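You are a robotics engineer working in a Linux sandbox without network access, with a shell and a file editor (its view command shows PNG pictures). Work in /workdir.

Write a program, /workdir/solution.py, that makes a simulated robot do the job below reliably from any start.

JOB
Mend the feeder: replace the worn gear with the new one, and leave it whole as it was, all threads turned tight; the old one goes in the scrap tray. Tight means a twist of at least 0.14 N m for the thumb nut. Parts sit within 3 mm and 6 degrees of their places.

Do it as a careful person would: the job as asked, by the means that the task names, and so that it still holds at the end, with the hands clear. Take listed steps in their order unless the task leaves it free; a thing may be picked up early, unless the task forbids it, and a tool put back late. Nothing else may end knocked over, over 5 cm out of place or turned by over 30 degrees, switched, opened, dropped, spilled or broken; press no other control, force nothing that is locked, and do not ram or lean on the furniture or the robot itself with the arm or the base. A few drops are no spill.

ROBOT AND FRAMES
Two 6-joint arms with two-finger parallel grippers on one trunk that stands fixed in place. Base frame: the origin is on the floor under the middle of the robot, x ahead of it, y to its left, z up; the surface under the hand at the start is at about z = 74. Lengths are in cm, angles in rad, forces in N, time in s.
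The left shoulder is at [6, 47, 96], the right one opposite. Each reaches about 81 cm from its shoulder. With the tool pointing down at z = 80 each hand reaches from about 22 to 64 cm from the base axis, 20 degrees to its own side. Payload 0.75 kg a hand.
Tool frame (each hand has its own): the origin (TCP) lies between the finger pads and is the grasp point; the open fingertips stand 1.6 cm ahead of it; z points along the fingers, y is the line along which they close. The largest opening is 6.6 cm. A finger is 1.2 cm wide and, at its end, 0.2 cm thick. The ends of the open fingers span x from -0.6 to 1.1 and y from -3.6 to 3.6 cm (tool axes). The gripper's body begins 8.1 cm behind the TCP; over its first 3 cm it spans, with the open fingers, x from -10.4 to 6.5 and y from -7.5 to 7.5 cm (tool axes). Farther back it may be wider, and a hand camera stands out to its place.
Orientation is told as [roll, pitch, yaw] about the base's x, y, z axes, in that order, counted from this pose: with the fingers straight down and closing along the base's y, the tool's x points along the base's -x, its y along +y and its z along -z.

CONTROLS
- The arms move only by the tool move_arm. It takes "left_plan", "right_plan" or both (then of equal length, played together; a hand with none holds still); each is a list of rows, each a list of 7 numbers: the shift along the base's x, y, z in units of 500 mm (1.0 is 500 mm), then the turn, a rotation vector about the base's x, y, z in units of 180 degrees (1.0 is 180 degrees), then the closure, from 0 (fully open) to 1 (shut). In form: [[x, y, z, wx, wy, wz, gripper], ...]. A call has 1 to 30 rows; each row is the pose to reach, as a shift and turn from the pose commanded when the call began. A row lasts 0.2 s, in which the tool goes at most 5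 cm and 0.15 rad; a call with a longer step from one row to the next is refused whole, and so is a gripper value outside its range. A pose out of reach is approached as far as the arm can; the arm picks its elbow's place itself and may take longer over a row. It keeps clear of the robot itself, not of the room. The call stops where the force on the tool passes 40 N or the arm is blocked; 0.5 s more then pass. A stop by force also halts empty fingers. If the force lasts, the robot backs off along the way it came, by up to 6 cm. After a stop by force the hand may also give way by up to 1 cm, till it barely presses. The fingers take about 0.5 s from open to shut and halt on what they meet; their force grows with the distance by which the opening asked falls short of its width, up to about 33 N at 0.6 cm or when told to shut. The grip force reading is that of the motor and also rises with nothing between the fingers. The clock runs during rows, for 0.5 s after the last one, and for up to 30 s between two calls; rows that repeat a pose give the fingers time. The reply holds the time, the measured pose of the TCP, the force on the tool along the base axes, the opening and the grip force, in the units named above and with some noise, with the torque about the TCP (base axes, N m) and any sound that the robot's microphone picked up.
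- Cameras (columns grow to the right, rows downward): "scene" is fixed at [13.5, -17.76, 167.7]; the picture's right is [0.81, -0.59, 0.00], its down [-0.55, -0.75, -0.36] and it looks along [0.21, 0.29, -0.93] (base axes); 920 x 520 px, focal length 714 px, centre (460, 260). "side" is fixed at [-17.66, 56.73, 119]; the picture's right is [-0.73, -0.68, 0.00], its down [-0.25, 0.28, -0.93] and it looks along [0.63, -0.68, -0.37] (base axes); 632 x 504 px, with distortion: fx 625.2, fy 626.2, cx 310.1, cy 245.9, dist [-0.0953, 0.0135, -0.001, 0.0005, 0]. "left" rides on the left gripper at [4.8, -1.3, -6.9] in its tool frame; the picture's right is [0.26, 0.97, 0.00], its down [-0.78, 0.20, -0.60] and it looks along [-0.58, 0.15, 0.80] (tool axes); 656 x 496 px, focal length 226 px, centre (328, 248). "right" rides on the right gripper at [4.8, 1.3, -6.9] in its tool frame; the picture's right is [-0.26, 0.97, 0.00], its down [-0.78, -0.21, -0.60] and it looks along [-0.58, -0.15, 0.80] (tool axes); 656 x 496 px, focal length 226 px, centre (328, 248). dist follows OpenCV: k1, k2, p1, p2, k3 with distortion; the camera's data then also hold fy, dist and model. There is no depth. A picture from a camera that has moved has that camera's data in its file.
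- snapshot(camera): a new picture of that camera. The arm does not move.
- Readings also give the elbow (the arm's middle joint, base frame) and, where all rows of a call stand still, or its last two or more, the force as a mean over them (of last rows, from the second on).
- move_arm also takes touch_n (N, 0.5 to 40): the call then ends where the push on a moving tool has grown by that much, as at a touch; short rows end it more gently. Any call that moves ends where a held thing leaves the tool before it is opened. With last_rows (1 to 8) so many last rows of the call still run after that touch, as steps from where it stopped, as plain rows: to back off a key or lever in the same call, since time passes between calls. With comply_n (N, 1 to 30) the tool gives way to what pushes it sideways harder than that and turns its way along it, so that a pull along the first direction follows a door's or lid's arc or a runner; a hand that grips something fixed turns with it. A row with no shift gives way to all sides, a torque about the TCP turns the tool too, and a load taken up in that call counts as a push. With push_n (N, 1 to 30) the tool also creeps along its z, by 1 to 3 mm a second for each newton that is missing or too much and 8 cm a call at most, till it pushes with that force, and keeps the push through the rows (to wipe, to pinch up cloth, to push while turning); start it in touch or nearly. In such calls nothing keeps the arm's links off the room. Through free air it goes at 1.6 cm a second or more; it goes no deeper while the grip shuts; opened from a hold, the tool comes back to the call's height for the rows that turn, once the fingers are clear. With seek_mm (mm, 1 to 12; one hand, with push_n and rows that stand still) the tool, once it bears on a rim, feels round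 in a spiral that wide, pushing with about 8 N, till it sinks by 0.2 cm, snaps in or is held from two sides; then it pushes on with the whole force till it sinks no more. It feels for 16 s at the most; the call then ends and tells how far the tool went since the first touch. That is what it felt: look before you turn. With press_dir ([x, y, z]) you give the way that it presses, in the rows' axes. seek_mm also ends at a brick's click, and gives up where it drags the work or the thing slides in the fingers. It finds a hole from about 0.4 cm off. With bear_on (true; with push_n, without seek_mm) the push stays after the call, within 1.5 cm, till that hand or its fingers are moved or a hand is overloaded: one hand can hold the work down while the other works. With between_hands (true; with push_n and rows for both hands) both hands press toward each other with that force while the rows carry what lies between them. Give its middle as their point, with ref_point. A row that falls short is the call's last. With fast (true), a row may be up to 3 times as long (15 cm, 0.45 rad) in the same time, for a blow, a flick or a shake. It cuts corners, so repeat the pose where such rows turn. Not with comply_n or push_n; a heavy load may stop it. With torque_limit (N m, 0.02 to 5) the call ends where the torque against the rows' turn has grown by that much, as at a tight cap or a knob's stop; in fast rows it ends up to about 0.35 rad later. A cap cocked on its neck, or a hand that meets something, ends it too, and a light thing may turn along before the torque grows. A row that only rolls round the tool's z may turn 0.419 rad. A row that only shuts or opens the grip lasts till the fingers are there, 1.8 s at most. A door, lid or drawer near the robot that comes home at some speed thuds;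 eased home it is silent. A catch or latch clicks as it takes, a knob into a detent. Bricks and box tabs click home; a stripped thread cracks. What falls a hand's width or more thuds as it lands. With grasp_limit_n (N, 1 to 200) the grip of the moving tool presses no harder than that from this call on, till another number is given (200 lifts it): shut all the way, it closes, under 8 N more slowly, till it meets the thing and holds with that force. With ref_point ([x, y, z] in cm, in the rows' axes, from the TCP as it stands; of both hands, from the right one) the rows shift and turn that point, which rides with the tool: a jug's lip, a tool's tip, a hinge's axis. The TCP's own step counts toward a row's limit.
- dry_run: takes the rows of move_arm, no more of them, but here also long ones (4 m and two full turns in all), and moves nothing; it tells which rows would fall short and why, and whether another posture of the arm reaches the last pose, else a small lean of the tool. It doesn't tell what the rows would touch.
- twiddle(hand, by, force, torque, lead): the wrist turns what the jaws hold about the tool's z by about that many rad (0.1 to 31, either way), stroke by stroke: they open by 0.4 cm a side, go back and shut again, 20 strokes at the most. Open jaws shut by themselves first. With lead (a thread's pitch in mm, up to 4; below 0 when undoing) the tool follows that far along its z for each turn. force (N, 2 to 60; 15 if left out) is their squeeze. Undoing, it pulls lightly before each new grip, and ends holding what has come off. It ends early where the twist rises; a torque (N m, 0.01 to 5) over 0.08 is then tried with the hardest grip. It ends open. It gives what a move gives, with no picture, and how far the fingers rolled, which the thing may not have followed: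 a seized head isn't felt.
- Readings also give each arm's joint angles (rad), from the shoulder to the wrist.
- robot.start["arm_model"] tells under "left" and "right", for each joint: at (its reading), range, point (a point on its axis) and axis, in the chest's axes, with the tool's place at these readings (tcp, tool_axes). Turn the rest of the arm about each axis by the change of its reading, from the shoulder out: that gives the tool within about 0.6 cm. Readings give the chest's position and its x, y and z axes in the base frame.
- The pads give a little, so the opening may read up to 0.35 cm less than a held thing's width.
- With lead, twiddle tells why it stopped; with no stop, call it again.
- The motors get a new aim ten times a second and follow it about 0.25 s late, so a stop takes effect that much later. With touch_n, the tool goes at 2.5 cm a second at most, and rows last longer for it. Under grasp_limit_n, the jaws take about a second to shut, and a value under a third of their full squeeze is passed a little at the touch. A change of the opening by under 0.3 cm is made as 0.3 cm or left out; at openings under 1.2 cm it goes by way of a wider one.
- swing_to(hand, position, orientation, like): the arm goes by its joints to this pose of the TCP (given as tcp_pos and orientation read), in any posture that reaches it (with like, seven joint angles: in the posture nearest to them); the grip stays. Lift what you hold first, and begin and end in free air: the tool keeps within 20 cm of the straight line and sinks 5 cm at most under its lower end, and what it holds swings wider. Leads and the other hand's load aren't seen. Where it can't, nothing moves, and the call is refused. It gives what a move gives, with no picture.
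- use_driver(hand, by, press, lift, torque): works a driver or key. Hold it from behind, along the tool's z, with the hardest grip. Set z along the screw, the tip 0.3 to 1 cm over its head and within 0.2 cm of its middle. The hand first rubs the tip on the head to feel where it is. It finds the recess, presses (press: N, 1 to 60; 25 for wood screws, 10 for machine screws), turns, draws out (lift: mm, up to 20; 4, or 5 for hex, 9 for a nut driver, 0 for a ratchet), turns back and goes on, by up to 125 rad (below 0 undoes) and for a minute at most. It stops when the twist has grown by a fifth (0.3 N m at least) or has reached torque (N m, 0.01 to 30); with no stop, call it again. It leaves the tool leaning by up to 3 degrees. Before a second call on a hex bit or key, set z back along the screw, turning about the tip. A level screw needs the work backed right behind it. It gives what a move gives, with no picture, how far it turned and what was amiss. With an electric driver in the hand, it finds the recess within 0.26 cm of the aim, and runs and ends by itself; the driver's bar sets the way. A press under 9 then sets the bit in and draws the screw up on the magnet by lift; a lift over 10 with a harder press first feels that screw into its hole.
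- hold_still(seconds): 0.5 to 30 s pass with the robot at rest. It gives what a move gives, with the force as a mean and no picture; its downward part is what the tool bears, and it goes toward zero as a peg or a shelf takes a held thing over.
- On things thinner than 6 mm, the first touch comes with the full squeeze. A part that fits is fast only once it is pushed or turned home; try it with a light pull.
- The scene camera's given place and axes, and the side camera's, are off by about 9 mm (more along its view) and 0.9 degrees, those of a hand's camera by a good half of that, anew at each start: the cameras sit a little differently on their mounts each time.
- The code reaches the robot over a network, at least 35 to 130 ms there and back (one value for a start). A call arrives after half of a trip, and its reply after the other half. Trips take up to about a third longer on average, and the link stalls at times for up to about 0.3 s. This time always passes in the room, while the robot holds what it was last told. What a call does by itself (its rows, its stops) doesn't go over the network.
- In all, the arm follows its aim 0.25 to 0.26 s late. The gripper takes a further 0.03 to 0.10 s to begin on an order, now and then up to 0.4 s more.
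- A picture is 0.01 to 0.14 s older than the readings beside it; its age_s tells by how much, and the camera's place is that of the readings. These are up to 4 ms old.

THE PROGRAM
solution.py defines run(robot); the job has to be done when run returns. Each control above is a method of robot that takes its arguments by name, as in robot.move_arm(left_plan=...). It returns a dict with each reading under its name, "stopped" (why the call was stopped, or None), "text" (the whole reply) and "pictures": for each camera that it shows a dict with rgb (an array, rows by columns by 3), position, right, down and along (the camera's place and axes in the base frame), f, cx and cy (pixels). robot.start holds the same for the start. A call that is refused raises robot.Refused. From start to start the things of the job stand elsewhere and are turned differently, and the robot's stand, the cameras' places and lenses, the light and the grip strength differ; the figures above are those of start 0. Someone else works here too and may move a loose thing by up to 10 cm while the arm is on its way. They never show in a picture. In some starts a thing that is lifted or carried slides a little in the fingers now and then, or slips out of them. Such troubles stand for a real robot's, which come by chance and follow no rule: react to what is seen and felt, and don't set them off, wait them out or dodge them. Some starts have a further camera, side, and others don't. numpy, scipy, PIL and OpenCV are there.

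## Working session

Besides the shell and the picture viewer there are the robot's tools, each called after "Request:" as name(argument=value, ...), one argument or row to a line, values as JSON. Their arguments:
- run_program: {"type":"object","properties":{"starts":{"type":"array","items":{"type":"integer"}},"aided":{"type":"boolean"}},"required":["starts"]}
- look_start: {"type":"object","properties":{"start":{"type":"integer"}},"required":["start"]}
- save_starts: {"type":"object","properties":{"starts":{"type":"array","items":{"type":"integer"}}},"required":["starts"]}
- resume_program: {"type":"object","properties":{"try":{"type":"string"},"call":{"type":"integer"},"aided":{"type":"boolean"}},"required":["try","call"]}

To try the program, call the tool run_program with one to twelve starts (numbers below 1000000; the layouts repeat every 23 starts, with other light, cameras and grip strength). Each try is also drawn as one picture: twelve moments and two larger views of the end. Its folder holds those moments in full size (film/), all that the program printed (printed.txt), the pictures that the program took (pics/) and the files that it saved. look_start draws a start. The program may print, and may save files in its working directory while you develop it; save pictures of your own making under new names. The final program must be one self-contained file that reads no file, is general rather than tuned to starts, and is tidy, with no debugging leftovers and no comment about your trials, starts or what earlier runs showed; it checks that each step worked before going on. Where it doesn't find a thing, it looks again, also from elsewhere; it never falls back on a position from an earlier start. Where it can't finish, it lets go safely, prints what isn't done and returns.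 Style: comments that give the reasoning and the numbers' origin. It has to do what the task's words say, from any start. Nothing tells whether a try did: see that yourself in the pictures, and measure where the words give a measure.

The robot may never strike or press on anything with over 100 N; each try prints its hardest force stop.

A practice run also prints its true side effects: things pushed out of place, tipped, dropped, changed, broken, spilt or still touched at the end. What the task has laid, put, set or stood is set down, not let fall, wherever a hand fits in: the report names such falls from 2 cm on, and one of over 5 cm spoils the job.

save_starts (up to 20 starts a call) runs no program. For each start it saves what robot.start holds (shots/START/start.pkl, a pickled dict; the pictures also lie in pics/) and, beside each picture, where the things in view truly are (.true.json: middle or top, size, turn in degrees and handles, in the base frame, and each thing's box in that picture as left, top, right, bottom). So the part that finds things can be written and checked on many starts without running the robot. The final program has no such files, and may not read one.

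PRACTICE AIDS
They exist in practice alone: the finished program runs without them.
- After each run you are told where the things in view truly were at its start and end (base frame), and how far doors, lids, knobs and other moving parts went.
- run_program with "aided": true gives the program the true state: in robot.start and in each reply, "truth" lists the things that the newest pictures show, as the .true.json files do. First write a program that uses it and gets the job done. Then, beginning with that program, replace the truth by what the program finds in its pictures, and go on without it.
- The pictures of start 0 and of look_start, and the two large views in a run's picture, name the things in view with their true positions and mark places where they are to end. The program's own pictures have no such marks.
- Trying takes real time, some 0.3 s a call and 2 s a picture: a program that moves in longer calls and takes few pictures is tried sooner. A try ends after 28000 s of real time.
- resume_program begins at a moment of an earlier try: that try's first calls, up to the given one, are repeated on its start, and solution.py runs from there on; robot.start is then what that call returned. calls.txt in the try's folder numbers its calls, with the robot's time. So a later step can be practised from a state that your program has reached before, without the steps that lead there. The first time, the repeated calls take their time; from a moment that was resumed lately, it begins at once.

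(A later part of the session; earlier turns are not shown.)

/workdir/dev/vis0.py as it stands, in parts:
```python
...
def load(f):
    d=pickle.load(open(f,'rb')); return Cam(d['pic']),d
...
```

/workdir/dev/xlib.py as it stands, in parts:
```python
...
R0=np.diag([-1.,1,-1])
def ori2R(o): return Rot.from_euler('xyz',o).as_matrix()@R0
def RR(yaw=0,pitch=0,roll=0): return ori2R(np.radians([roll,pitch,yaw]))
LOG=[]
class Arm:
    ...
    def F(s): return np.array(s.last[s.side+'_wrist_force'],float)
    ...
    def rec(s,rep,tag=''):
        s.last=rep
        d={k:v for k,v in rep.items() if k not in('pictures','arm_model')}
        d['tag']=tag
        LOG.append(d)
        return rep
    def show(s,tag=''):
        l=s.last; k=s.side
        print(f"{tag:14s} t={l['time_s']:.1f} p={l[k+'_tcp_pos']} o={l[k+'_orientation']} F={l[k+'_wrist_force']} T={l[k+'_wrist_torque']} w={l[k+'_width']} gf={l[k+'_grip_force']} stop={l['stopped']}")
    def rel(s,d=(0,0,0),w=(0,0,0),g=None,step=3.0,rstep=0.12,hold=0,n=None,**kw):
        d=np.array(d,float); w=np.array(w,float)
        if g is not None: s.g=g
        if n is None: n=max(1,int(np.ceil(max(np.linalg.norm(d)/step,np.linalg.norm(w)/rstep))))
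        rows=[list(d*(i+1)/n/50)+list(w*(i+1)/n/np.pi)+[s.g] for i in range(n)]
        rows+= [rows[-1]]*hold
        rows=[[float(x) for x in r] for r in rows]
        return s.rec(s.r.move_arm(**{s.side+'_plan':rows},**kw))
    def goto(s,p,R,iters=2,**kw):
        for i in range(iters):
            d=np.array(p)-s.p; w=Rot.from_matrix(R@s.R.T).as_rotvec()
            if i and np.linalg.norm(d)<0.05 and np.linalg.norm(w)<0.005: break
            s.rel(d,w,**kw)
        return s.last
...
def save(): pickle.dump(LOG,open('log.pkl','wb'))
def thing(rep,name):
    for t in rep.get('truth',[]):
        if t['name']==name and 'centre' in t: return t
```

View /workdir/v/m.png

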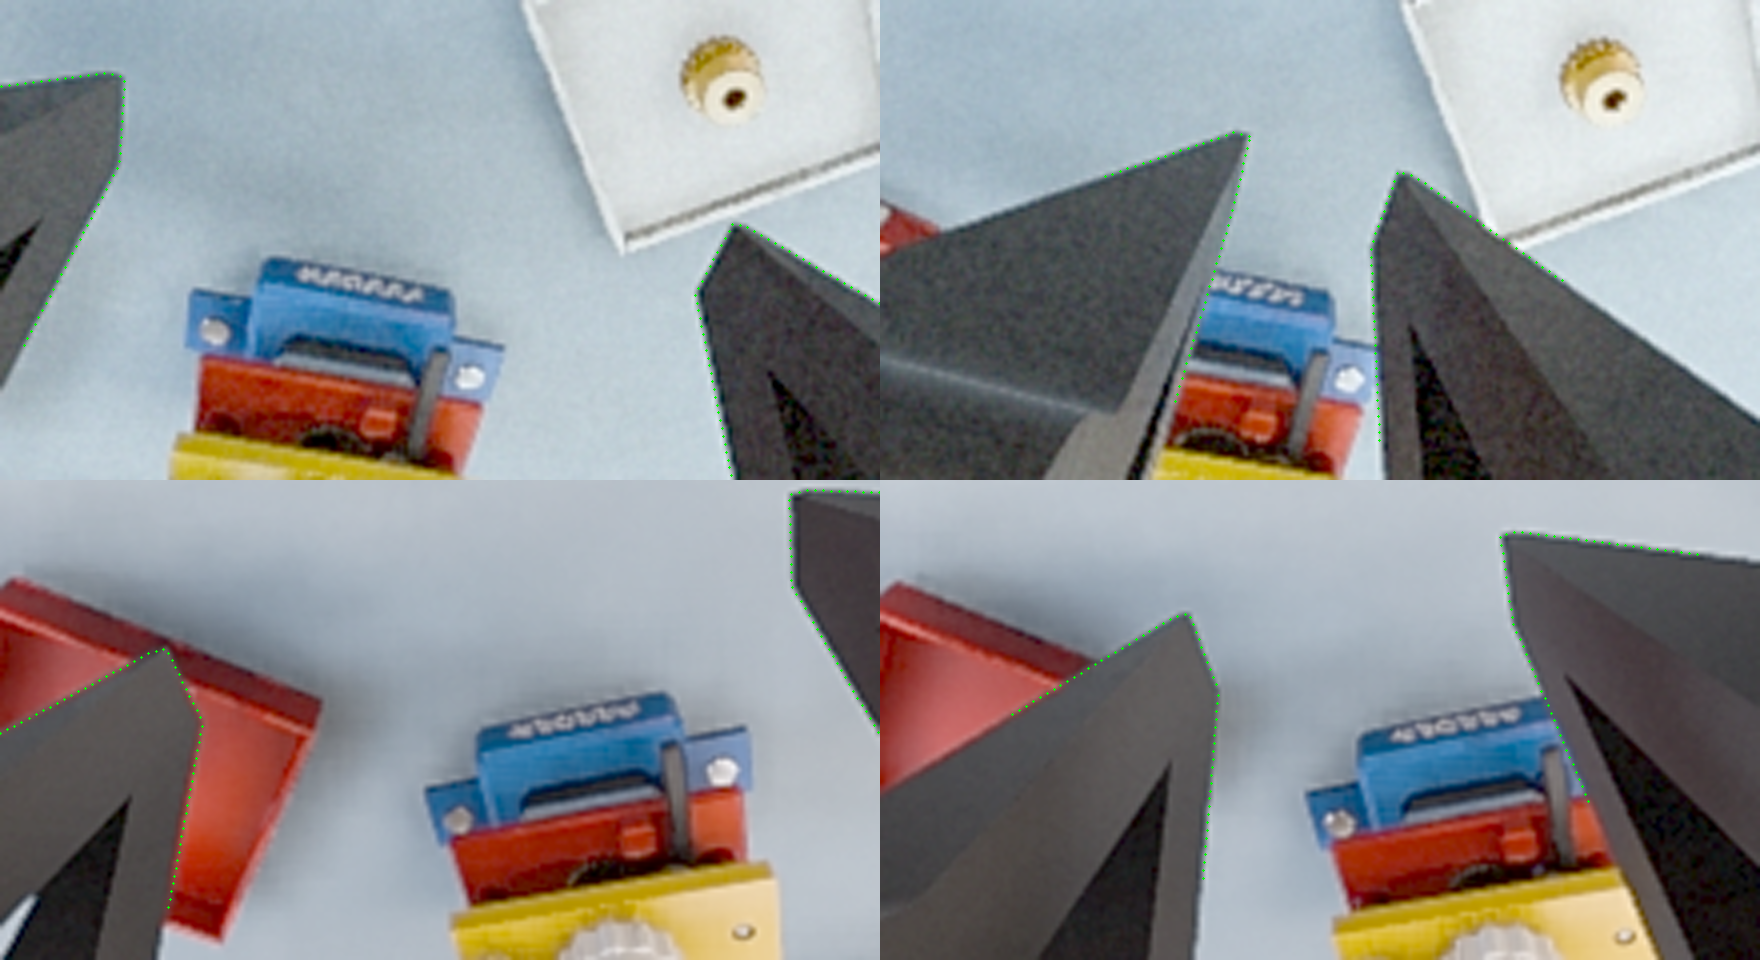

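```bash
cd /workdir; cat > dev/t5.py <<'E'
import sys,glob; sys.path.insert(0,'dev')
from vis0 import *
from xlib import ori2R
from scipy.optimize import least_squares
cams,par=pickle.load(open('/tmp/cams2.pkl','rb')); XF,_=pickle.load(open('/tmp/fing.pkl','rb'))
def nominal(side):
    sg=1 if side=='left' else -1
    R=np.array([[0.2562*sg,0.9666,0],[-0.7755,0.2055*sg,-0.597],[-0.577,0.153*sg,0.8023]]).T
    return Rot.from_matrix(R).as_matrix(),np.array([4.8,-1.3*sg,-6.9])
C={0:(41,5),2:(41,15),7:(46,-5),13:(41,-5)}
def fk(m,q):
    R=np.eye(3); t=np.zeros(3); ax=[];pt=[]
    for j in (0,1,3,4,5,6):
        a=np.array(m['axis'][j]); a/=np.linalg.norm(a); p=np.array(m['point'][j])+[0,0,96]
        ax.append(R@a); pt.append(R@p+t)
        r=Rot.from_rotvec(a*(q[j]-m['at'][j])).as_matrix(); t=t+R@(p-r@p); R=R@r
    return R@Rot.from_matrix(np.array(m['tool_axes']).T).as_matrix(),R@(np.array(m['tcp'])+[0,0,96])+t,np.array(ax),np.array(pt)
for gi,s in enumerate(C):
    cs=[c for c in cams if f'start{s}/' in c.f_]; side=cs[0].d['side']
    m=pickle.load(open(f'shots/{s}/start.pkl','rb'))['arm_model'][side]
    Rm,tm=nominal(side)
    D=[]
    for c in cs:
        q=np.array(c.d['last'][side+'_joint angles']); R,t,ax,pt=fk(m,q)
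        Rt=c.R0@Rm.T; tt=c.t0+[*C[s],74]-Rt@tm
        D.append(np.r_[np.degrees(Rot.from_matrix(R@Rt.T).as_rotvec()),t-tt,np.degrees(Rot.from_matrix(c.d['R']@Rt.T).as_rotvec()),c.d['p']-tt])
    print('start',s,'FK-cam and read-cam: mean',np.mean(D,0).round(2),'\n    sd',np.std(D,0).round(2))
    def res(x,show=False):
        E=[]
        for c in cs:
            q=np.array(c.d['last'][side+'_joint angles']); R,t,ax,pt=fk(m,q)
            R=c.R0@Rm.T; t=c.t0+[*C[s],74]-R@tm
            for j in range(5,-1,-1):
                r=Rot.from_rotvec(ax[j]*x[j]).as_matrix(); R=r@R; t=pt[j]+r@(t-pt[j])
            t=t+x[12:15]
            Rc=R@Rot.from_rotvec(x[6:9]).as_matrix()@Rm; tc=t+R@(tm+x[9:12])-[*C[s],74]
            dR=Rc@c.R.T; P=np.array([0,0,8.])
            E.append(np.r_[np.degrees(Rot.from_matrix(dR).as_rotvec())/0.25,(dR@(P-c.t)+tc-P)/0.03])
        if show: print((np.array(E)*([.25]*3+[.03]*3)).std(0).round(3))
        return np.r_[np.ravel(E),x[:6]/.04,x[6:9]/.006,x[9:12]/.4,x[12:]/.3]
    x=least_squares(res,np.zeros(15)).x; res(x,1)
    print('  dq',np.degrees(x[:6]).round(2),'mount',np.degrees(x[6:9]).round(2),x[9:12].round(2),'base',x[12:].round(2),'| fingers',XF[gi].round(2))
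E
python3 dev/t5.py
```

```text
start 0 FK-cam and read-cam: mean [-0.13 -0.02  0.08 -0.06 -0.1  -0.06 -0.1  -0.02  0.06 -0.07 -0.09 -0.07] 
    sd [0.05 0.06 0.07 0.04 0.03 0.03 0.04 0.04 0.05 0.03 0.02 0.02]
[0.109 0.264 0.056 0.021 0.016 0.031]
  dq [-0.47  0.46 -0.55  1.51 -0.12 -2.68] mount [ 0.01 -0.04  0.06] [ 0.2   0.03 -0.15] base [-0.35  0.08  0.05] | fingers [ 0.09 -0.02  0.09  0.25  0.08 -0.08]
start 2 FK-cam and read-cam: mean [-0.06  0.08 -0.15  0.   -0.07 -0.1  -0.06  0.07 -0.12  0.01 -0.08 -0.07] 
    sd [0.04 0.06 0.05 0.04 0.03 0.02 0.04 0.06 0.06 0.04 0.02 0.01]
[0.109 0.253 0.053 0.03  0.022 0.032]
  dq [-0.73  0.34 -0.17  0.87 -0.75 -2.1 ] mount [0.44 0.39 0.05] [ 0.52 -0.2  -0.48] base [-0.51 -0.25 -0.  ] | fingers [ 0.3   0.31  0.1   0.61 -0.18 -0.21]
start 7 FK-cam and read-cam: mean [-0.03  0.04 -0.02 -0.12  0.07  0.05 -0.03  0.01 -0.05 -0.1   0.06  0.04] 
    sd [0.05 0.05 0.05 0.03 0.04 0.04 0.06 0.04 0.06 0.03 0.03 0.03]
[0.15  0.151 0.059 0.013 0.015 0.034]
  dq [-0.75  0.29 -0.4   1.4   2.76 -1.83] mount [ 0.11  0.26 -0.01] [-0.3  -0.58 -0.48] base [0.4  0.05 0.13] | fingers [ 0.32 -0.07 -0.   -0.16 -0.57 -0.32]
start 13 FK-cam and read-cam: mean [-0.05  0.04 -0.02 -0.05 -0.05  0.06 -0.07  0.06 -0.03 -0.05 -0.07  0.05] 
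    sd [0.05 0.05 0.08 0.05 0.03 0.04 0.04 0.02 0.04 0.03 0.02 0.02]
[0.157 0.193 0.081 0.019 0.014 0.022]
  dq [ 2.02  0.06  0.59 -5.66 -1.84  0.58] mount [-0.31 -0.14 -0.02] [ 0.01  0.59 -0.59] base [-0.15  0.2   0.1 ] | fingers [-0.35 -0.19 -0.04  0.1   0.56 -0.49]
```

```bash
cd /workdir; cat >> dev/xlib.py <<'E'
def fk(m,q):
    R=np.eye(3); t=np.zeros(3); ax=[];pt=[]
    for i,j in enumerate((0,1,3,4,5,6)):
        a=np.array(m['axis'][j]); a/=np.linalg.norm(a); p=np.array(m['point'][j])+[0,0,96]
        ax.append(R@a); pt.append(R@p+t)
        r=Rot.from_rotvec(a*(q[i]-m['at'][j])).as_matrix(); t=t+R@(p-r@p); R=R@r
    p=R@(np.array(m['tcp'])+[0,0,96])+t; ax=np.array(ax)
    return R@Rot.from_matrix(np.array(m['tool_axes']).T).as_matrix(),p,np.r_[np.cross(ax,p-np.array(pt)).T,ax.T]
def qof(rep,side): return np.array(rep[side+'_joint angles'])[[0,1,3,4,5,6]]
E
cat > dev/e3.py <<'E'
def run(robot):
    A=Arm(robot,'left'); O=Arm(robot,'right'); m=robot.start['arm_model']['left']
    O.goto([30,-30,100],RR(),iters=1); A.last=O.last
    A.goto([41,8,92],RR())
    for j,st in enumerate((0.0015,0.002,0.003,0.004,0.004,0.005)):
        J=fk(m,qof(A.last,'left'))[2]
        for k in [1]*9+[-1]*18+[1]*12+[-3]:
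            v=J[:,j]*st*k
            A.rel(v[:3],v[3:]); LOG[-1]['tag']=(j,st*k)
    for i in range(6):
        A.rec(robot.hold_still(seconds=1.0),('h',0))
    save()
E
cat dev/xlib.py dev/e3.py > solution.py
```

```text
(no output)
```

Request:
run_program(
  starts=[0,2],
)

```text
start 0: the program ran to its end; ended at 195 s after 249 calls; force stops 0; side effects: none; picture: runs/005_start0/film.png
truly, at the start (base frame, cm): new gear middle [28.9, 13.4, 75.4], turned -53.0 degrees; feeder cover middle [41.0, 5.0, 81.6], turned -90.0 degrees; thumb nut middle [41.0, 1.7, 82.7], turned -90.0 degrees; feed wheel middle [41.0, 5.0, 83.2], turned -90.0 degrees; worn gear middle [41.0, 5.0, 80.0], turned -90.0 degrees; scrap tray top [41.4, -10.9, 74.4], turned -109.0 degrees; scrap tray middle [41.4, -10.9, 75.1], turned -109.0 degrees; spares dish middle [28.9, 13.4, 74.6], turned -53.0 degrees; feeder leaflet middle [62.1, 1.6, 87.3], turned -91.0 degrees; blue fuse middle [37.5, 35.2, 75.8], turned -90.0 degrees; terminal block middle [43.0, 35.2, 75.8], turned -90.0 degrees
truly, at the end (base frame, cm): new gear middle [28.9, 13.4, 75.4], turned -53.0 degrees; feeder cover middle [41.0, 5.0, 81.6], turned -90.0 degrees; thumb nut middle [41.0, 1.7, 82.7], turned -90.0 degrees; feed wheel middle [41.0, 5.0, 83.2], turned -90.0 degrees; worn gear middle [41.0, 5.0, 80.0], turned -90.0 degrees; scrap tray top [41.4, -10.9, 74.4], turned -109.0 degrees; spares dish middle [28.9, 13.4, 74.6], turned -53.0 degrees; feeder leaflet middle [62.1, 1.6, 87.3], turned -91.0 degrees; scrap tray middle [41.4, -10.9, 75.1], turned -109.0 degrees; terminal block middle [43.0, 35.2, 75.8], turned -90.0 degrees; blue fuse middle [37.5, 35.2, 75.8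], turned -90.0 degrees; memory card middle [48.5, 38.0, 76.2], turned -90.0 degrees; module stand middle [43.0, 38.0, 74.7], turned -90.0 degrees; terminal block middle [43.0, 40.8, 75.8], turned -90.0 degrees; red fuse middle [37.5, 40.8, 75.8], turned -90.0 degrees

start 2: the program ran to its end; ended at 213 s after 249 calls; force stops 0; side effects: none; picture: runs/005_start2/film.png
truly, at the start (base frame, cm): new gear middle [33.4, 24.8, 75.4], turned -58.0 degrees; feeder cover middle [41.0, 15.0, 81.6], turned -90.0 degrees; thumb nut middle [41.0, 11.7, 82.7], turned -90.0 degrees; feed wheel middle [41.0, 15.0, 83.2], turned -90.0 degrees; worn gear middle [41.0, 15.0, 80.0], turned -90.0 degrees; scrap tray top [34.8, 4.7, 74.4], turned -79.0 degrees; scrap tray middle [34.8, 4.7, 75.1], turned -79.0 degrees; blue fuse middle [37.5, 45.2, 75.8], turned -90.0 degrees; terminal block middle [43.0, 45.2, 75.8], turned -90.0 degrees; red fuse middle [37.5, 50.8, 75.8], turned -90.0 degrees; memory card middle [48.5, 48.0, 76.2], turned -90.0 degrees; terminal block middle [43.0, 50.8, 75.8], turned -90.0 degrees; module stand middle [43.0, 48.0, 74.7], turned -90.0 degrees; spares dish middle [33.4, 24.8, 74.6], turned -58.0 degrees; feeder leaflet middle [65.9, 22.3, 87.3], turned -90.0 degrees
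truly, at the end (base frame, cm): new gear middle [33.4, 24.8, 75.4], turned -58.0 degrees; feeder cover middle [41.0, 15.0, 81.6], turned -90.0 degrees; thumb nut middle [41.0, 11.7, 82.7], turned -90.0 degrees; feed wheel middle [41.0, 15.0, 83.2], turned -90.0 degrees; worn gear middle [41.0, 15.0, 80.0], turned -90.0 degrees; scrap tray top [34.8, 4.7, 74.4], turned -79.0 degrees; scrap tray middle [34.8, 4.7, 75.1], turned -79.0 degrees; spares dish middle [33.4, 24.8, 74.6], turned -58.0 degrees; feeder leaflet middle [65.9, 22.3, 87.3], turned -90.0 degrees; terminal block middle [43.0, 45.2, 75.8], turned -90.0 degrees; blue fuse middle [37.5, 45.2, 75.8], turned -90.0 degrees; memory card middle [48.5, 48.0, 76.2], turned -90.0 degrees; module stand middle [43.0, 48.0, 74.7], turned -90.0 degrees
```

```bash
cd /workdir; python3 -c "import matplotlib; print(matplotlib.__version__)"; cat > dev/plot.py <<'E'
import numpy as np, cv2
def plot(series,w=600,h=260,title=''):
    im=np.full((h,w,3),255,np.uint8); cols=[(200,0,0),(0,140,0),(0,0,220),(180,0,180),(0,150,150),(0,0,0)]
    allv=np.concatenate([np.asarray(s,float) for s in series]); lo,hi=allv.min(),allv.max()+1e-9
    Y=lambda v:int(h-10-(v-lo)/(hi-lo)*(h-30))
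    if lo<0<hi: cv2.line(im,(0,Y(0)),(w,Y(0)),(200,200,200),1)
    for s,c in zip(series,cols):
        P=[(int(10+i*(w-20)/(len(s)-1)),Y(v)) for i,v in enumerate(s)]
        for a,b in zip(P,P[1:]): cv2.line(im,a,b,c,1,cv2.LINE_AA)
        for a in P: cv2.circle(im,a,2,c,-1)
    cv2.putText(im,f'{title} [{lo:.4g},{hi:.4g}]',(5,14),0,0.45,(0,0,0),1)
    return im
E
cat > dev/t6.py <<'E'
import sys; sys.path.insert(0,'dev')
from xlib import *
from plot import *
from PIL import Image
rows=[[] for j in range(6)]
for s in (0,2):
    L=pickle.load(open(f'runs/005_start{s}/log.pkl','rb')); m=pickle.load(open(f'shots/{s}/start.pkl','rb'))['arm_model']['left']
    def Q(l):
        q=qof(l,'left')
        for i in range(3):
            R,p,J=fk(m,q); q=q+np.linalg.solve(J,np.r_[l['left_tcp_pos']-p,Rot.from_matrix(ori2R(l['left_orientation'])@R.T).as_rotvec()])
        tau=-J.T@np.r_[np.array(l['left_wrist_force'])/100,l['left_wrist_torque']]
        return q,tau
    for j in range(6):
        I=[i for i,l in enumerate(L) if l['tag'] and l['tag'][0]==j]; I=[I[0]-1]+I
        c=np.r_[0,np.cumsum([L[i]['tag'][1] for i in I[1:]])]; q=np.array([Q(L[i])[0] for i in I]); t=np.array([Q(L[i])[1] for i in I]); qq=np.array([qof(L[i],'left') for i in I])
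        rows[j]+=[plot([c,q[:,j]-q[0,j],qq[:,j]-qq[0,j]],480,230,f'j{j} cmd,q'),plot([t[:,j]],480,230,'tau')]
    for l in L[-6:]: print(l['left_tcp_pos'],l['left_orientation'],l['left_wrist_force'],l['left_wrist_torque'],l['left_joint angles'])
Image.fromarray(np.vstack([np.hstack(r) for r in rows])).save('v/m.png')
E
python3 dev/t6.py
```

```text
[41.42, 7.85, 91.69] [-0.005, 0.0, 0.007] [2.8, -2.9, 0.8] [0.15, 0.03, 0.02] [0.834, 0.656, 0.0, 1.063, 0.003, 1.417, 0.84]
[41.42, 7.85, 91.68] [-0.005, 0.0, 0.007] [1.3, -2.2, 0.8] [0.11, 0.04, 0.08] [0.834, 0.656, 0.0, 1.065, 0.003, 1.417, 0.84]
[41.42, 7.86, 91.67] [-0.005, 0.0, 0.007] [1.9, -1.6, 1.2] [0.11, 0.0, 0.04] [0.834, 0.656, 0.0, 1.065, 0.003, 1.417, 0.84]
[41.41, 7.86, 91.66] [-0.005, 0.0, 0.007] [0.0, -0.9, 0.5] [0.12, 0.04, 0.06] [0.834, 0.656, 0.0, 1.065, 0.003, 1.417, 0.84]
[41.41, 7.86, 91.65] [-0.005, 0.0, 0.007] [0.8, -2.0, 0.1] [0.06, 0.05, 0.05] [0.834, 0.656, 0.0, 1.065, 0.005, 1.417, 0.84]
[41.4, 7.87, 91.66] [-0.005, 0.0, 0.007] [1.4, -2.4, 1.6] [0.08, 0.03, 0.05] [0.834, 0.656, 0.0, 1.065, 0.005, 1.417, 0.84]
[41.03, 7.69, 91.6] [0.007, 0.002, 0.01] [-4.3, 4.7, -2.8] [-0.09, -0.02, 0.12] [0.845, 0.66, 0.0, 1.059, -0.003, 1.428, 0.855]
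[41.04, 7.66, 91.66] [0.007, 0.0, 0.01] [-3.3, 3.5, -1.2] [-0.1, 0.03, 0.07] [0.845, 0.66, 0.0, 1.058, -0.003, 1.429, 0.855]
[41.05, 7.65, 91.68] [0.006, 0.0, 0.01] [-3.3, 3.7, -1.6] [-0.08, -0.02, 0.05] [0.845, 0.66, 0.0, 1.058, -0.003, 1.429, 0.855]
[41.06, 7.64, 91.7] [0.006, 0.0, 0.01] [-2.8, 3.4, -1.7] [-0.1, 0.0, 0.06] [0.845, 0.66, 0.0, 1.056, -0.003, 1.429, 0.855]
[41.06, 7.62, 91.72] [0.006, 0.0, 0.01] [-2.5, 3.8, -1.2] [-0.09, 0.0, 0.1] [0.845, 0.66, 0.0, 1.056, -0.003, 1.429, 0.853]
[41.07, 7.61, 91.73] [0.006, -0.002, 0.009] [-1.8, 0.2, -1.1] [-0.09, 0.01, 0.1] [0.845, 0.66, 0.0, 1.056, -0.003, 1.429, 0.853]Traceback (most recent call last):
  File "<string>", line 1, in <module>
    import matplotlib; print(matplotlib.__version__)
    ^^^^^^^^^^^^^^^^^
ModuleNotFoundError: No module named 'matplotlib'
```

View /workdir/v/m.png

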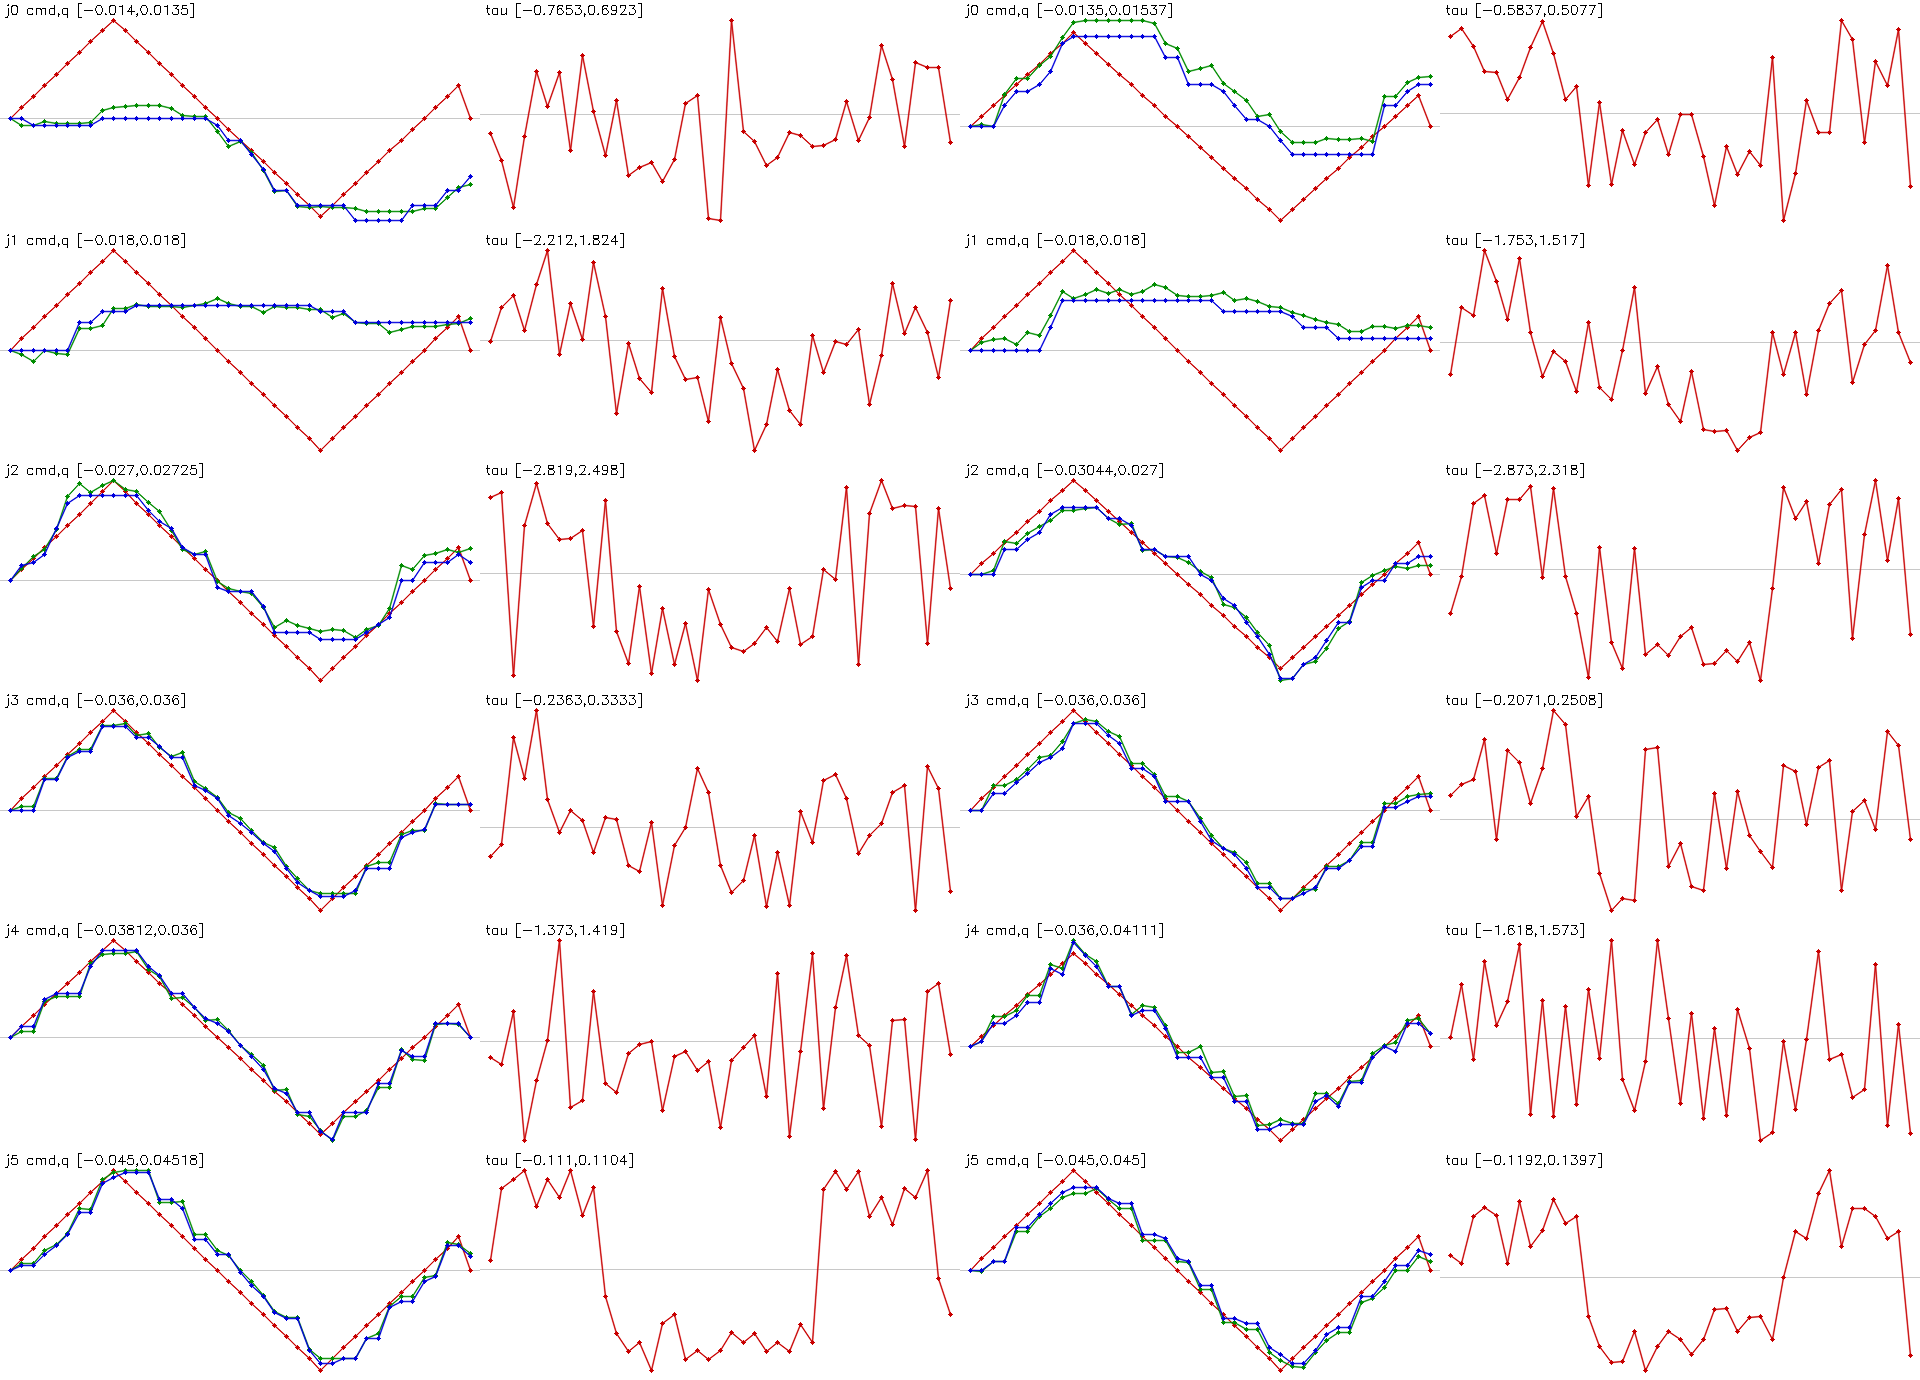

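```bash
cd /workdir; cat > dev/e4.py <<'E'
def run(robot):
    c=np.array(thing(robot.start,'feed wheel')['centre'])
    side='left' if c[1]>2 else 'right'; sg=1 if side=='left' else -1
    other='right' if side=='left' else 'left'
    A=Arm(robot,side); O=Arm(robot,other); m=robot.start['arm_model'][side]
    O.goto([30,-sg*30,100],RR(),iters=1); A.last=O.last
    cp=np.array([35,sg*12,95.]); cR=RR()
    A.rec(robot.swing_to(hand=side,position=list(cp),orientation=[0,0,0]),('cmd',cp,cR)); A.show('swing')
    rng=np.random.default_rng(1)
    for i in range(14):
        r=rng.uniform(42,58.5); a=rng.uniform(0.6,1.0); z=rng.uniform(88,92)
        P=np.array([6+r*np.cos(a),sg*(47-r*np.sin(a)),z]); R=RR(yaw=rng.choice([0,-90,90]))
        for k in range(6):
            p=P+(rng.uniform(-1,1,3)*[1,1,2.0] if k else 0)
            A.rel(p-cp,Rot.from_matrix(R@cR.T).as_rotvec()); cp,cR=p,R; LOG[-1]['tag']=('cmd',cp,cR)
    P=np.array([50,c[1]+12,90.]) if side=='left' else np.array([34,-5,90.])
    A.goto(P,RR(),g=1); P[2]=78; A.goto(P,RR()); A.show('over')
    for i in range(22):
        A.rel([0,0,-0.3],hold=2); A.show(f'down{i}'); LOG[-1]['tag']=('press',)
        if A.last['stopped'] or A.F[2]>25: break
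    A.goto(P+[0,0,2],RR()); A.goto(P,RR()); A.show('over')
    A.rel([0,0,-5],step=0.3,touch_n=4); A.show('touch'); print(A.last['text'][:300])
    A.rel(n=3); A.show('still')
    A.rel(n=15,push_n=10); A.show('push10'); print(A.last['text'][:300])
    A.rel(n=3); A.show('still')
    A.rel(n=15,push_n=25); A.show('push25')
    A.rel(n=3); A.show('still')
    for i in range(8): A.rel([0,0,0.5],hold=2); A.show('up')
    A.goto(P+[0,0,12],RR())
    save()
E
cat dev/xlib.py dev/e4.py > solution.py
```

```text
(no output)
```

Request:
run_program(
  starts=[20,7],
  aided=true,
)

```text
start 20: the program ran to its end; ended at 159 s after 124 calls; force stops 0; side effects: none; picture: runs/006_start20/film.png
truly, at the start (base frame, cm): new gear middle [35.3, 14.2, 75.4], turned -120.0 degrees; feeder cover middle [46.0, 10.0, 81.6], turned -90.0 degrees; thumb nut middle [46.0, 6.7, 82.7], turned -90.0 degrees; feed wheel middle [46.0, 10.0, 83.2], turned -90.0 degrees; worn gear middle [46.0, 10.0, 80.0], turned -90.0 degrees; scrap tray top [51.8, -1.9, 74.4], turned -93.0 degrees; scrap tray middle [51.8, -1.9, 75.1], turned -93.0 degrees; spares dish middle [35.3, 14.2, 74.6], turned -120.0 degrees; feeder leaflet middle [68.6, 2.8, 87.3], turned -91.0 degrees; blue fuse middle [42.5, 40.2, 75.8], turned -90.0 degrees; terminal block middle [48.0, 40.2, 75.8], turned -90.0 degrees; red fuse middle [42.5, 45.8, 75.8], turned -90.0 degrees; module stand middle [48.0, 43.0, 74.7], turned -90.0 degrees; memory card middle [53.5, 43.0, 76.2], turned -90.0 degrees
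truly, at the end (base frame, cm): new gear middle [35.3, 14.2, 75.4], turned -120.0 degrees; feeder cover middle [46.0, 10.0, 81.6], turned -90.0 degrees; thumb nut middle [46.0, 6.7, 82.7], turned -90.0 degrees; feed wheel middle [46.0, 10.0, 83.2], turned -90.0 degrees; worn gear middle [46.0, 10.0, 80.0], turned -90.0 degrees; scrap tray top [51.8, -1.9, 74.4], turned -93.0 degrees; spares dish middle [35.3, 14.2, 74.6], turned -120.0 degrees; terminal block middle [48.0, 40.2, 75.8], turned -90.0 degrees; blue fuse middle [42.5, 40.2, 75.8], turned -90.0 degrees; memory card middle [53.5, 43.0, 76.2], turned -90.0 degrees; module stand middle [48.0, 43.0, 74.7], turned -90.0 degrees; feeder leaflet middle [68.6, 2.8, 87.3], turned -91.0 degrees; scrap tray middle [51.8, -1.9, 75.1], turned -93.0 degrees; red fuse middle [42.5, 45.8, 75.8], turned -90.0 degrees
nged by as much as was asked; the commanded pose now lies on the row's line, as far along as the tool got
time_s: 136.0
left_tcp_pos: [49.62, 22.18, 76.2]
left_orientation: [0.009, 0.017, -0.003]
left_wrist_force: [-1.7, 0.0, -2.0]
left_wrist_torque: [-0.05, -0.09, -0.01]
left_width: 0.0
left_grip_force: 24.6
left_joint angles: [0.517, 0.796, 0.0, 1.36, 0.002, 1.007, 0.511]
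left_elbow: [28.31, 34.43, 11
still          t=137.2 p=[49.58, 22.2, 76.22] o=[0.01, 0.021, -0.003] F=[-2.8, 1.5, -0.6] T=[-0.02, -0.09, 0.07] w=0.0 gf=24.7 stop=None
push10         t=140.9 p=[49.82, 22.1, 75.41] o=[0.005, 0.01, -0.002] F=[-9.6, 4.7, 11.5] T=[0.0, -0.08, 0.09] w=0.0 gf=24.6 stop=None
time_s: 140.9
left_tcp_pos: [49.82, 22.1, 75.41]
left_orientation: [0.005, 0.01, -0.002]
left_wrist_force: [-9.6, 4.7, 11.5]
left_mean force: [-8.22, 4.41, 9.75]
left_wrist_torque: [0.0, -0.08, 0.09]
left_width: 0.0
left_grip_force: 24.6
left_joint angles: [0.517, 0.812, 0.0, 1.358, 0.002, 0.984, 0.
still          t=142.1 p=[49.82, 22.1, 75.41] o=[0.005, 0.01, -0.002] F=[-9.5, 5.1, 11.1] T=[-0.03, -0.13, 0.06] w=0.0 gf=24.8 stop=None
push25         t=145.7 p=[49.85, 22.11, 75.39] o=[0.005, 0.01, -0.002] F=[-17.6, 10.1, 25.1] T=[-0.03, -0.11, 0.03] w=0.0 gf=24.1 stop=None
still          t=146.9 p=[49.85, 22.11, 75.39] o=[0.005, 0.01, -0.002] F=[-17.6, 10.4, 25.1] T=[-0.02, -0.12, 0.07] w=0.0 gf=24.5 stop=None
up             t=148.2 p=[49.84, 22.11, 75.4] o=[0.005, 0.012, -0.002] F=[-13.8, 8.2, 20.5] T=[-0.06, -0.14, 0.06] w=0.0 gf=24.7 stop=None
up             t=149.4 p=[49.83, 22.11, 75.4] o=[0.005, 0.012, -0.002] F=[-6.8, 3.7, 14.0] T=[-0.01, -0.06, 0.08] w=0.0 gf=24.7 stop=None
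up             t=150.6 p=[49.81, 22.11, 75.41] o=[0.005, 0.012, -0.002] F=[2.0, -1.0, 6.9] T=[0.05, 0.07, 0.08] w=0.0 gf=24.6 stop=None
up             t=151.8 p=[49.8, 22.1, 75.41] o=[0.005, 0.012, -0.002] F=[2.2, -0.5, 0.5] T=[-0.01, -0.11, 0.01] w=0.0 gf=24.1 stop=None
up             t=153.1 p=[49.64, 22.21, 75.43] o=[0.01, 0.021, -0.002] F=[3.5, -2.4, -2.5] T=[-0.08, -0.01, 0.03] w=0.0 gf=24.2 stop=None
up             t=154.3 p=[49.45, 22.3, 75.48] o=[0.014, 0.032, -0.002] F=[3.4, -2.8, -3.7] T=[-0.06, -0.06, 0.08] w=0.0 gf=24.8 stop=None
up             t=155.5 p=[49.51, 22.28, 76.09] o=[0.012, 0.028, -0.001] F=[5.3, -2.9, -4.9] T=[-0.1, -0.07, 0.04] w=0.0 gf=24.6 stop=None
up             t=156.7 p=[49.43, 22.31, 76.45] o=[0.014, 0.032, -0.002] F=[3.3, -1.8, -4.4] T=[-0.08, -0.09, -0.01] w=0.0 gf=24.3 stop=None

start 7: the program ran to its end; ended at 163 s after 123 calls; force stops 0; side effects: none; picture: runs/006_start7/film.png
truly, at the start (base frame, cm): new gear middle [36.7, 10.0, 75.4], turned -57.0 degrees; feeder cover middle [46.0, -5.0, 81.6], turned -90.0 degrees; thumb nut middle [46.0, -8.3, 82.7], turned -90.0 degrees; feed wheel middle [46.0, -5.0, 83.2], turned -90.0 degrees; worn gear middle [46.0, -5.0, 80.0], turned -90.0 degrees; scrap tray top [41.6, -19.6, 74.4], turned 142.0 degrees; spares dish middle [36.7, 10.0, 74.6], turned -57.0 degrees; blue fuse middle [42.5, 25.2, 75.8], turned -90.0 degrees; scrap tray middle [41.6, -19.6, 75.1], turned 142.0 degrees; terminal block middle [48.0, 25.2, 75.8], turned -90.0 degrees; module stand middle [48.0, 28.0, 74.7], turned -90.0 degrees; terminal block middle [48.0, 30.8, 75.8], turned -90.0 degrees; memory card middle [53.5, 28.0, 76.2], turned -90.0 degrees; feeder leaflet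 middle [66.2, -10.9, 87.3], turned -92.0 degrees
truly, at the end (base frame, cm): new gear middle [36.7, 10.0, 75.4], turned -57.0 degrees; feeder cover middle [46.0, -5.0, 81.6], turned -90.0 degrees; thumb nut middle [46.0, -8.3, 82.7], turned -90.0 degrees; feed wheel middle [46.0, -5.0, 83.2], turned -90.0 degrees; worn gear middle [46.0, -5.0, 80.0], turned -90.0 degrees; scrap tray top [41.6, -19.6, 74.4], turned 142.0 degrees; scrap tray middle [41.6, -19.6, 75.1], turned 142.0 degrees; spares dish middle [36.7, 10.0, 74.6], turned -57.0 degrees; red fuse middle [42.5, 30.8, 75.8], turned -90.0 degrees; blue fuse middle [42.5, 25.2, 75.8], turned -90.0 degrees; terminal block middle [48.0, 30.8, 75.8], turned -90.0 degrees; terminal block middle [48.0, 25.2, 75.8], turned -90.0 degrees; module stand middle [48.0, 28.0, 74.7], turned -90.0 degrees; feeder leaflet middle [66.2, -10.9, 87.3], turned -92.0 degrees; fan bridge middle [32.0, 49.0, 74.7], turned -87.0 degrees; memory card middle [53.5, 28.0, 76.2], turned -90.0 degrees
 as was asked; the commanded pose now lies on the row's line, as far along as the tool got
time_s: 138.8
left_tcp_pos: [29.89, 29.91, 100.5]
left_orientation: [-0.007, -0.002, 0.0]
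left_wrist_force: [-0.3, -0.5, -0.6]
left_wrist_torque: [0.02, 0.01, 0.02]
left_width: 6.61
left_grip_force: 0.2
left_joint angles: [0.618, -0.199, 0.0, 1.974, 0.005, 1.361, 0.616]
left_elbow: [5.9, 47.1, 126.6
still          t=140.1 p=[34.02, -5.01, 75.41] o=[0.01, -0.005, -0.005] F=[1.0, 1.3, 0.4] T=[-0.09, 0.0, -0.04] w=0.0 gf=25.9 stop=None
push10         t=143.7 p=[34.05, -5.0, 75.4] o=[0.01, -0.005, -0.007] F=[-3.2, -5.8, 12.2] T=[-0.22, 0.09, -0.05] w=0.0 gf=25.9 stop=None
time_s: 143.7
left_tcp_pos: [29.89, 29.91, 100.5]
left_orientation: [-0.007, -0.002, 0.0]
left_wrist_force: [-0.1, 0.0, 0.1]
left_mean force: [-0.04, -0.16, 0.01]
left_wrist_torque: [-0.02, 0.01, 0.01]
left_width: 6.61
left_grip_force: 0.0
left_joint angles: [0.618, -0.199, 0.0, 1.974, 0.005, 1.361,
still          t=145.0 p=[34.05, -5.0, 75.4] o=[0.012, -0.005, -0.007] F=[-4.2, -5.9, 12.9] T=[-0.22, 0.03, -0.09] w=0.0 gf=25.4 stop=None
push25         t=148.6 p=[34.07, -5.0, 75.38] o=[0.012, -0.005, -0.007] F=[-9.3, -14.0, 26.0] T=[-0.27, 0.02, -0.07] w=0.0 gf=25.3 stop=None
still          t=149.9 p=[34.07, -5.0, 75.38] o=[0.012, -0.005, -0.007] F=[-9.4, -13.1, 25.3] T=[-0.28, 0.09, -0.05] w=0.0 gf=25.3 stop=None
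up             t=151.1 p=[34.06, -5.0, 75.39] o=[0.012, -0.005, -0.007] F=[-8.5, -10.6, 20.3] T=[-0.14, 0.02, -0.06] w=0.0 gf=26.0 stop=None
up             t=152.5 p=[34.05, -5.0, 75.4] o=[0.012, -0.004, -0.007] F=[-6.5, -10.1, 13.3] T=[0.0, -0.07, -0.04] w=0.0 gf=26.0 stop=None
up             t=153.7 p=[34.04, -5.0, 75.4] o=[0.012, -0.004, -0.007] F=[-3.0, -6.1, 6.9] T=[-0.04, -0.04, -0.05] w=0.0 gf=25.9 stop=None
up             t=155.0 p=[34.02, -5.03, 75.42] o=[0.011, -0.002, -0.007] F=[-1.5, -2.9, -0.8] T=[0.07, -0.1, -0.05] w=0.0 gf=26.3 stop=None
up             t=156.2 p=[33.91, -5.18, 75.46] o=[0.002, 0.003, -0.007] F=[0.2, -1.0, -2.3] T=[0.04, -0.06, -0.06] w=0.0 gf=26.1 stop=None
up             t=157.5 p=[33.79, -5.32, 75.48] o=[-0.005, 0.009, -0.007] F=[0.3, 1.5, -4.9] T=[0.07, -0.04, -0.06] w=0.0 gf=25.6 stop=None
up             t=158.7 p=[33.85, -5.41, 75.99] o=[-0.01, 0.007, -0.003] F=[-0.6, -1.0, -4.2] T=[0.09, -0.01, 0.09] w=0.0 gf=25.5 stop=None
up             t=160.0 p=[33.85, -5.39, 76.39] o=[-0.01, 0.007, -0.003] F=[0.1, 1.1, -5.4] T=[0.12, -0.03, 0.1] w=0.0 gf=25.7 stop=None
```

```bash
cd /workdir; grep -E '^(swing|over|down|touch)' runs/006_start20/printed.txt | cut -c1-150; grep -A1 '^touch' runs/006_start20/printed.txt | tail -1; cat > dev/t7.py <<'E'
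import sys; sys.path.insert(0,'dev')
from xlib import *
from plot import *
from PIL import Image
rows=[[] for j in range(6)]
for s,side in ((20,'left'),(7,'right')):
    L=pickle.load(open(f'runs/006_start{s}/log.pkl','rb')); m=pickle.load(open(f'shots/{s}/start.pkl','rb'))['arm_model'][side]
    def ik(p0,R0,q):
        for i in range(8):
            R,p,J=fk(m,q); q=q+np.linalg.solve(J,np.r_[p0-p,Rot.from_matrix(R0@R.T).as_rotvec()])
        return q
    L=[l for l in L if l['tag'] and l['tag'][0]=='cmd']
    Q=np.array([ik(np.array(l[side+'_tcp_pos']),ori2R(l[side+'_orientation']),qof(l,side)) for l in L])
    Qc=np.array([ik(l['tag'][1],l['tag'][2],qof(l,side)) for l in L])
    E=Qc-Q; dQ=np.diff(Q,axis=0); E=E[1:]; Q=Q[1:]
    print('first',(Qc[0]-ik(np.array(L[0][side+'_tcp_pos']),ori2R(L[0][side+'_orientation']),qof(L[0],side))).round(4))
    for j in range(6):
        up=dQ[:,j]>0.004; dn=dQ[:,j]<-0.004
        print(s,j,'up',E[up,j].mean().round(4),E[up,j].std().round(4),up.sum(),'dn',E[dn,j].mean().round(4),E[dn,j].std().round(4),dn.sum())
        im=np.full((230,960,3),255,np.uint8)
        for k,X in enumerate((dQ[:,j],Q[:,2])):
          for i in range(len(E)):
            x=int(240+np.clip(X[i],-.08,.08)*2800) if k==0 else int(480+X[i]*280); cv2.circle(im,(x,int(115-E[i,j]*2500)),3,(200,0,0) if up[i] else (0,0,200) if dn[i] else (0,0,0),-1)
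        for v in(-.04,-.02,0,.02,.04): cv2.line(im,(0,int(115-v*2500)),(960,int(115-v*2500)),(200,200,200) if v else (100,100,100),1)
        cv2.line(im,(240,0),(240,230),(100,100,100),1)
        rows[j].append(im)
Image.fromarray(np.vstack([np.hstack(r) for r in rows])).save('v/m.png')
E
python3 dev/t7.py
```

```text
swing          t=3.6 p=[34.9, 12.19, 94.65] o=[0.011, 0.01, -0.005] F=[0.8, -1.1, 2.2] T=[0.03, 0.08, -0.07] w=6.6 gf=0.1 stop=None
over           t=113.2 p=[49.69, 22.14, 77.74] o=[0.0, 0.003, 0.002] F=[-2.5, 3.8, 1.3] T=[-0.05, -0.06, -0.08] w=0.0 gf=24.1 stop=None
down0          t=114.4 p=[49.68, 22.16, 77.49] o=[0.005, 0.002, 0.002] F=[-3.8, 3.3, 2.9] T=[0.06, 0.12, -0.06] w=0.0 gf=23.6 stop=None
down1          t=115.6 p=[49.78, 22.12, 77.3] o=[0.003, -0.002, 0.002] F=[-1.1, 1.4, 3.0] T=[0.05, 0.12, -0.05] w=0.0 gf=23.9 stop=None
down2          t=116.9 p=[49.79, 22.11, 77.06] o=[0.002, -0.002, 0.0] F=[-1.8, 0.5, 2.5] T=[0.03, 0.11, -0.07] w=0.0 gf=24.4 stop=None
down3          t=118.1 p=[49.81, 22.08, 76.81] o=[0.002, -0.003, 0.0] F=[-0.4, 0.4, 2.9] T=[0.03, 0.14, -0.07] w=0.0 gf=24.4 stop=None
down4          t=119.3 p=[49.8, 22.09, 76.47] o=[0.002, -0.002, 0.0] F=[-0.9, 1.1, 2.5] T=[0.02, 0.12, -0.04] w=0.0 gf=24.1 stop=None
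down5          t=120.5 p=[49.74, 22.15, 76.14] o=[0.003, 0.0, 0.0] F=[-3.3, 1.7, 2.9] T=[0.01, 0.12, -0.01] w=0.0 gf=24.4 stop=None
down6          t=121.8 p=[49.77, 22.12, 75.89] o=[0.003, 0.0, 0.0] F=[-2.1, 2.1, 3.2] T=[0.0, 0.1, -0.05] w=0.0 gf=24.4 stop=None
down7          t=123.0 p=[49.73, 22.12, 75.65] o=[0.003, 0.0, 0.0] F=[-2.8, 2.5, 2.1] T=[-0.02, 0.11, -0.05] w=0.0 gf=24.7 stop=None
down8          t=124.2 p=[49.75, 22.12, 75.41] o=[0.003, 0.0, 0.0] F=[-4.8, 3.2, 5.5] T=[0.04, 0.03, 0.02] w=0.0 gf=24.6 stop=None
down9          t=125.4 p=[49.76, 22.12, 75.41] o=[0.003, 0.0, 0.0] F=[-8.8, 4.7, 8.8] T=[-0.08, -0.08, -0.03] w=0.0 gf=24.8 stop=None
down10         t=126.7 p=[49.77, 22.13, 75.41] o=[0.005, 0.0, 0.0] F=[-6.0, 3.9, 14.7] T=[0.1, 0.28, -0.03] w=0.0 gf=25.0 stop=None
down11         t=127.9 p=[49.78, 22.13, 75.4] o=[0.003, -0.002, 0.0] F=[-7.2, 5.1, 17.9] T=[0.12, 0.32, -0.07] w=0.0 gf=24.3 stop=None
down12         t=129.1 p=[49.79, 22.13, 75.4] o=[0.003, -0.002, 0.0] F=[-10.9, 7.6, 23.4] T=[0.11, 0.35, -0.03] w=0.0 gf=25.0 stop=None
down13         t=130.4 p=[49.8, 22.13, 75.4] o=[0.003, -0.002, 0.0] F=[-17.6, 9.9, 27.4] T=[0.03, 0.2, -0.06] w=0.0 gf=24.4 stop=None
over           t=134.0 p=[49.75, 22.09, 77.8] o=[0.004, 0.011, -0.003] F=[-6.7, 3.7, 1.9] T=[-0.09, -0.05, 0.12] w=0.0 gf=24.4 stop=None
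touch          t=136.0 p=[49.62, 22.18, 76.2] o=[0.009, 0.017, -0.003] F=[-1.7, 0.0, -2.0] T=[-0.05, -0.09, -0.01] w=0.0 gf=24.6 stop=stopped in row 7
time_s: 136.0
first [ 0.0012 -0.0058 -0.0031 -0.0006 -0.006   0.0064]
20 0 up 0.0033 0.0026 32 dn -0.0039 0.0026 27
20 1 up -0.0069 0.0041 30 dn -0.0326 0.0051 27
20 2 up -0.0023 0.0076 38 dn -0.0168 0.0088 38
20 3 up -0.0022 0.0 1 dn 0.0031 0.0 1
20 4 up 0.0014 0.0051 40 dn -0.0041 0.0056 37
20 5 up 0.0061 0.004 32 dn -0.0061 0.0044 23
first [-0.0012 -0.0066  0.     -0.0012 -0.0061  0.0031]
7 0 up 0.0046 0.0014 25 dn -0.0045 0.0021 25
7 1 up -0.0065 0.0047 29 dn -0.0341 0.0066 23
7 2 up -0.0009 0.006 34 dn -0.0221 0.0077 39
7 3 up -0.0016 0.0 1 dn nan nan 0
7 4 up 0.0052 0.0033 43 dn -0.0023 0.0035 38
7 5 up 0.0079 0.0027 17 dn -0.0079 0.0032 26/workdir/dev/t7.py:19: RuntimeWarning: Mean of empty slice.
  print(s,j,'up',E[up,j].mean().round(4),E[up,j].std().round(4),up.sum(),'dn',E[dn,j].mean().round(4),E[dn,j].std().round(4),dn.sum())
numpy/_core/_methods.py:144: RuntimeWarning: invalid value encountered in scalar divide
  ret = ret.dtype.type(ret / rcount)
numpy/_core/_methods.py:222: RuntimeWarning: Degrees of freedom <= 0 for slice
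  ret = _var(a, axis=axis, dtype=dtype, out=out, ddof=ddof,
numpy/_core/_methods.py:180: RuntimeWarning: invalid value encountered in divide
  arrmean = um.true_divide(arrmean, div, out=arrmean,
numpy/_core/_methods.py:214: RuntimeWarning: invalid value encountered in scalar divide
  ret = ret.dtype.type(ret / rcount)
```

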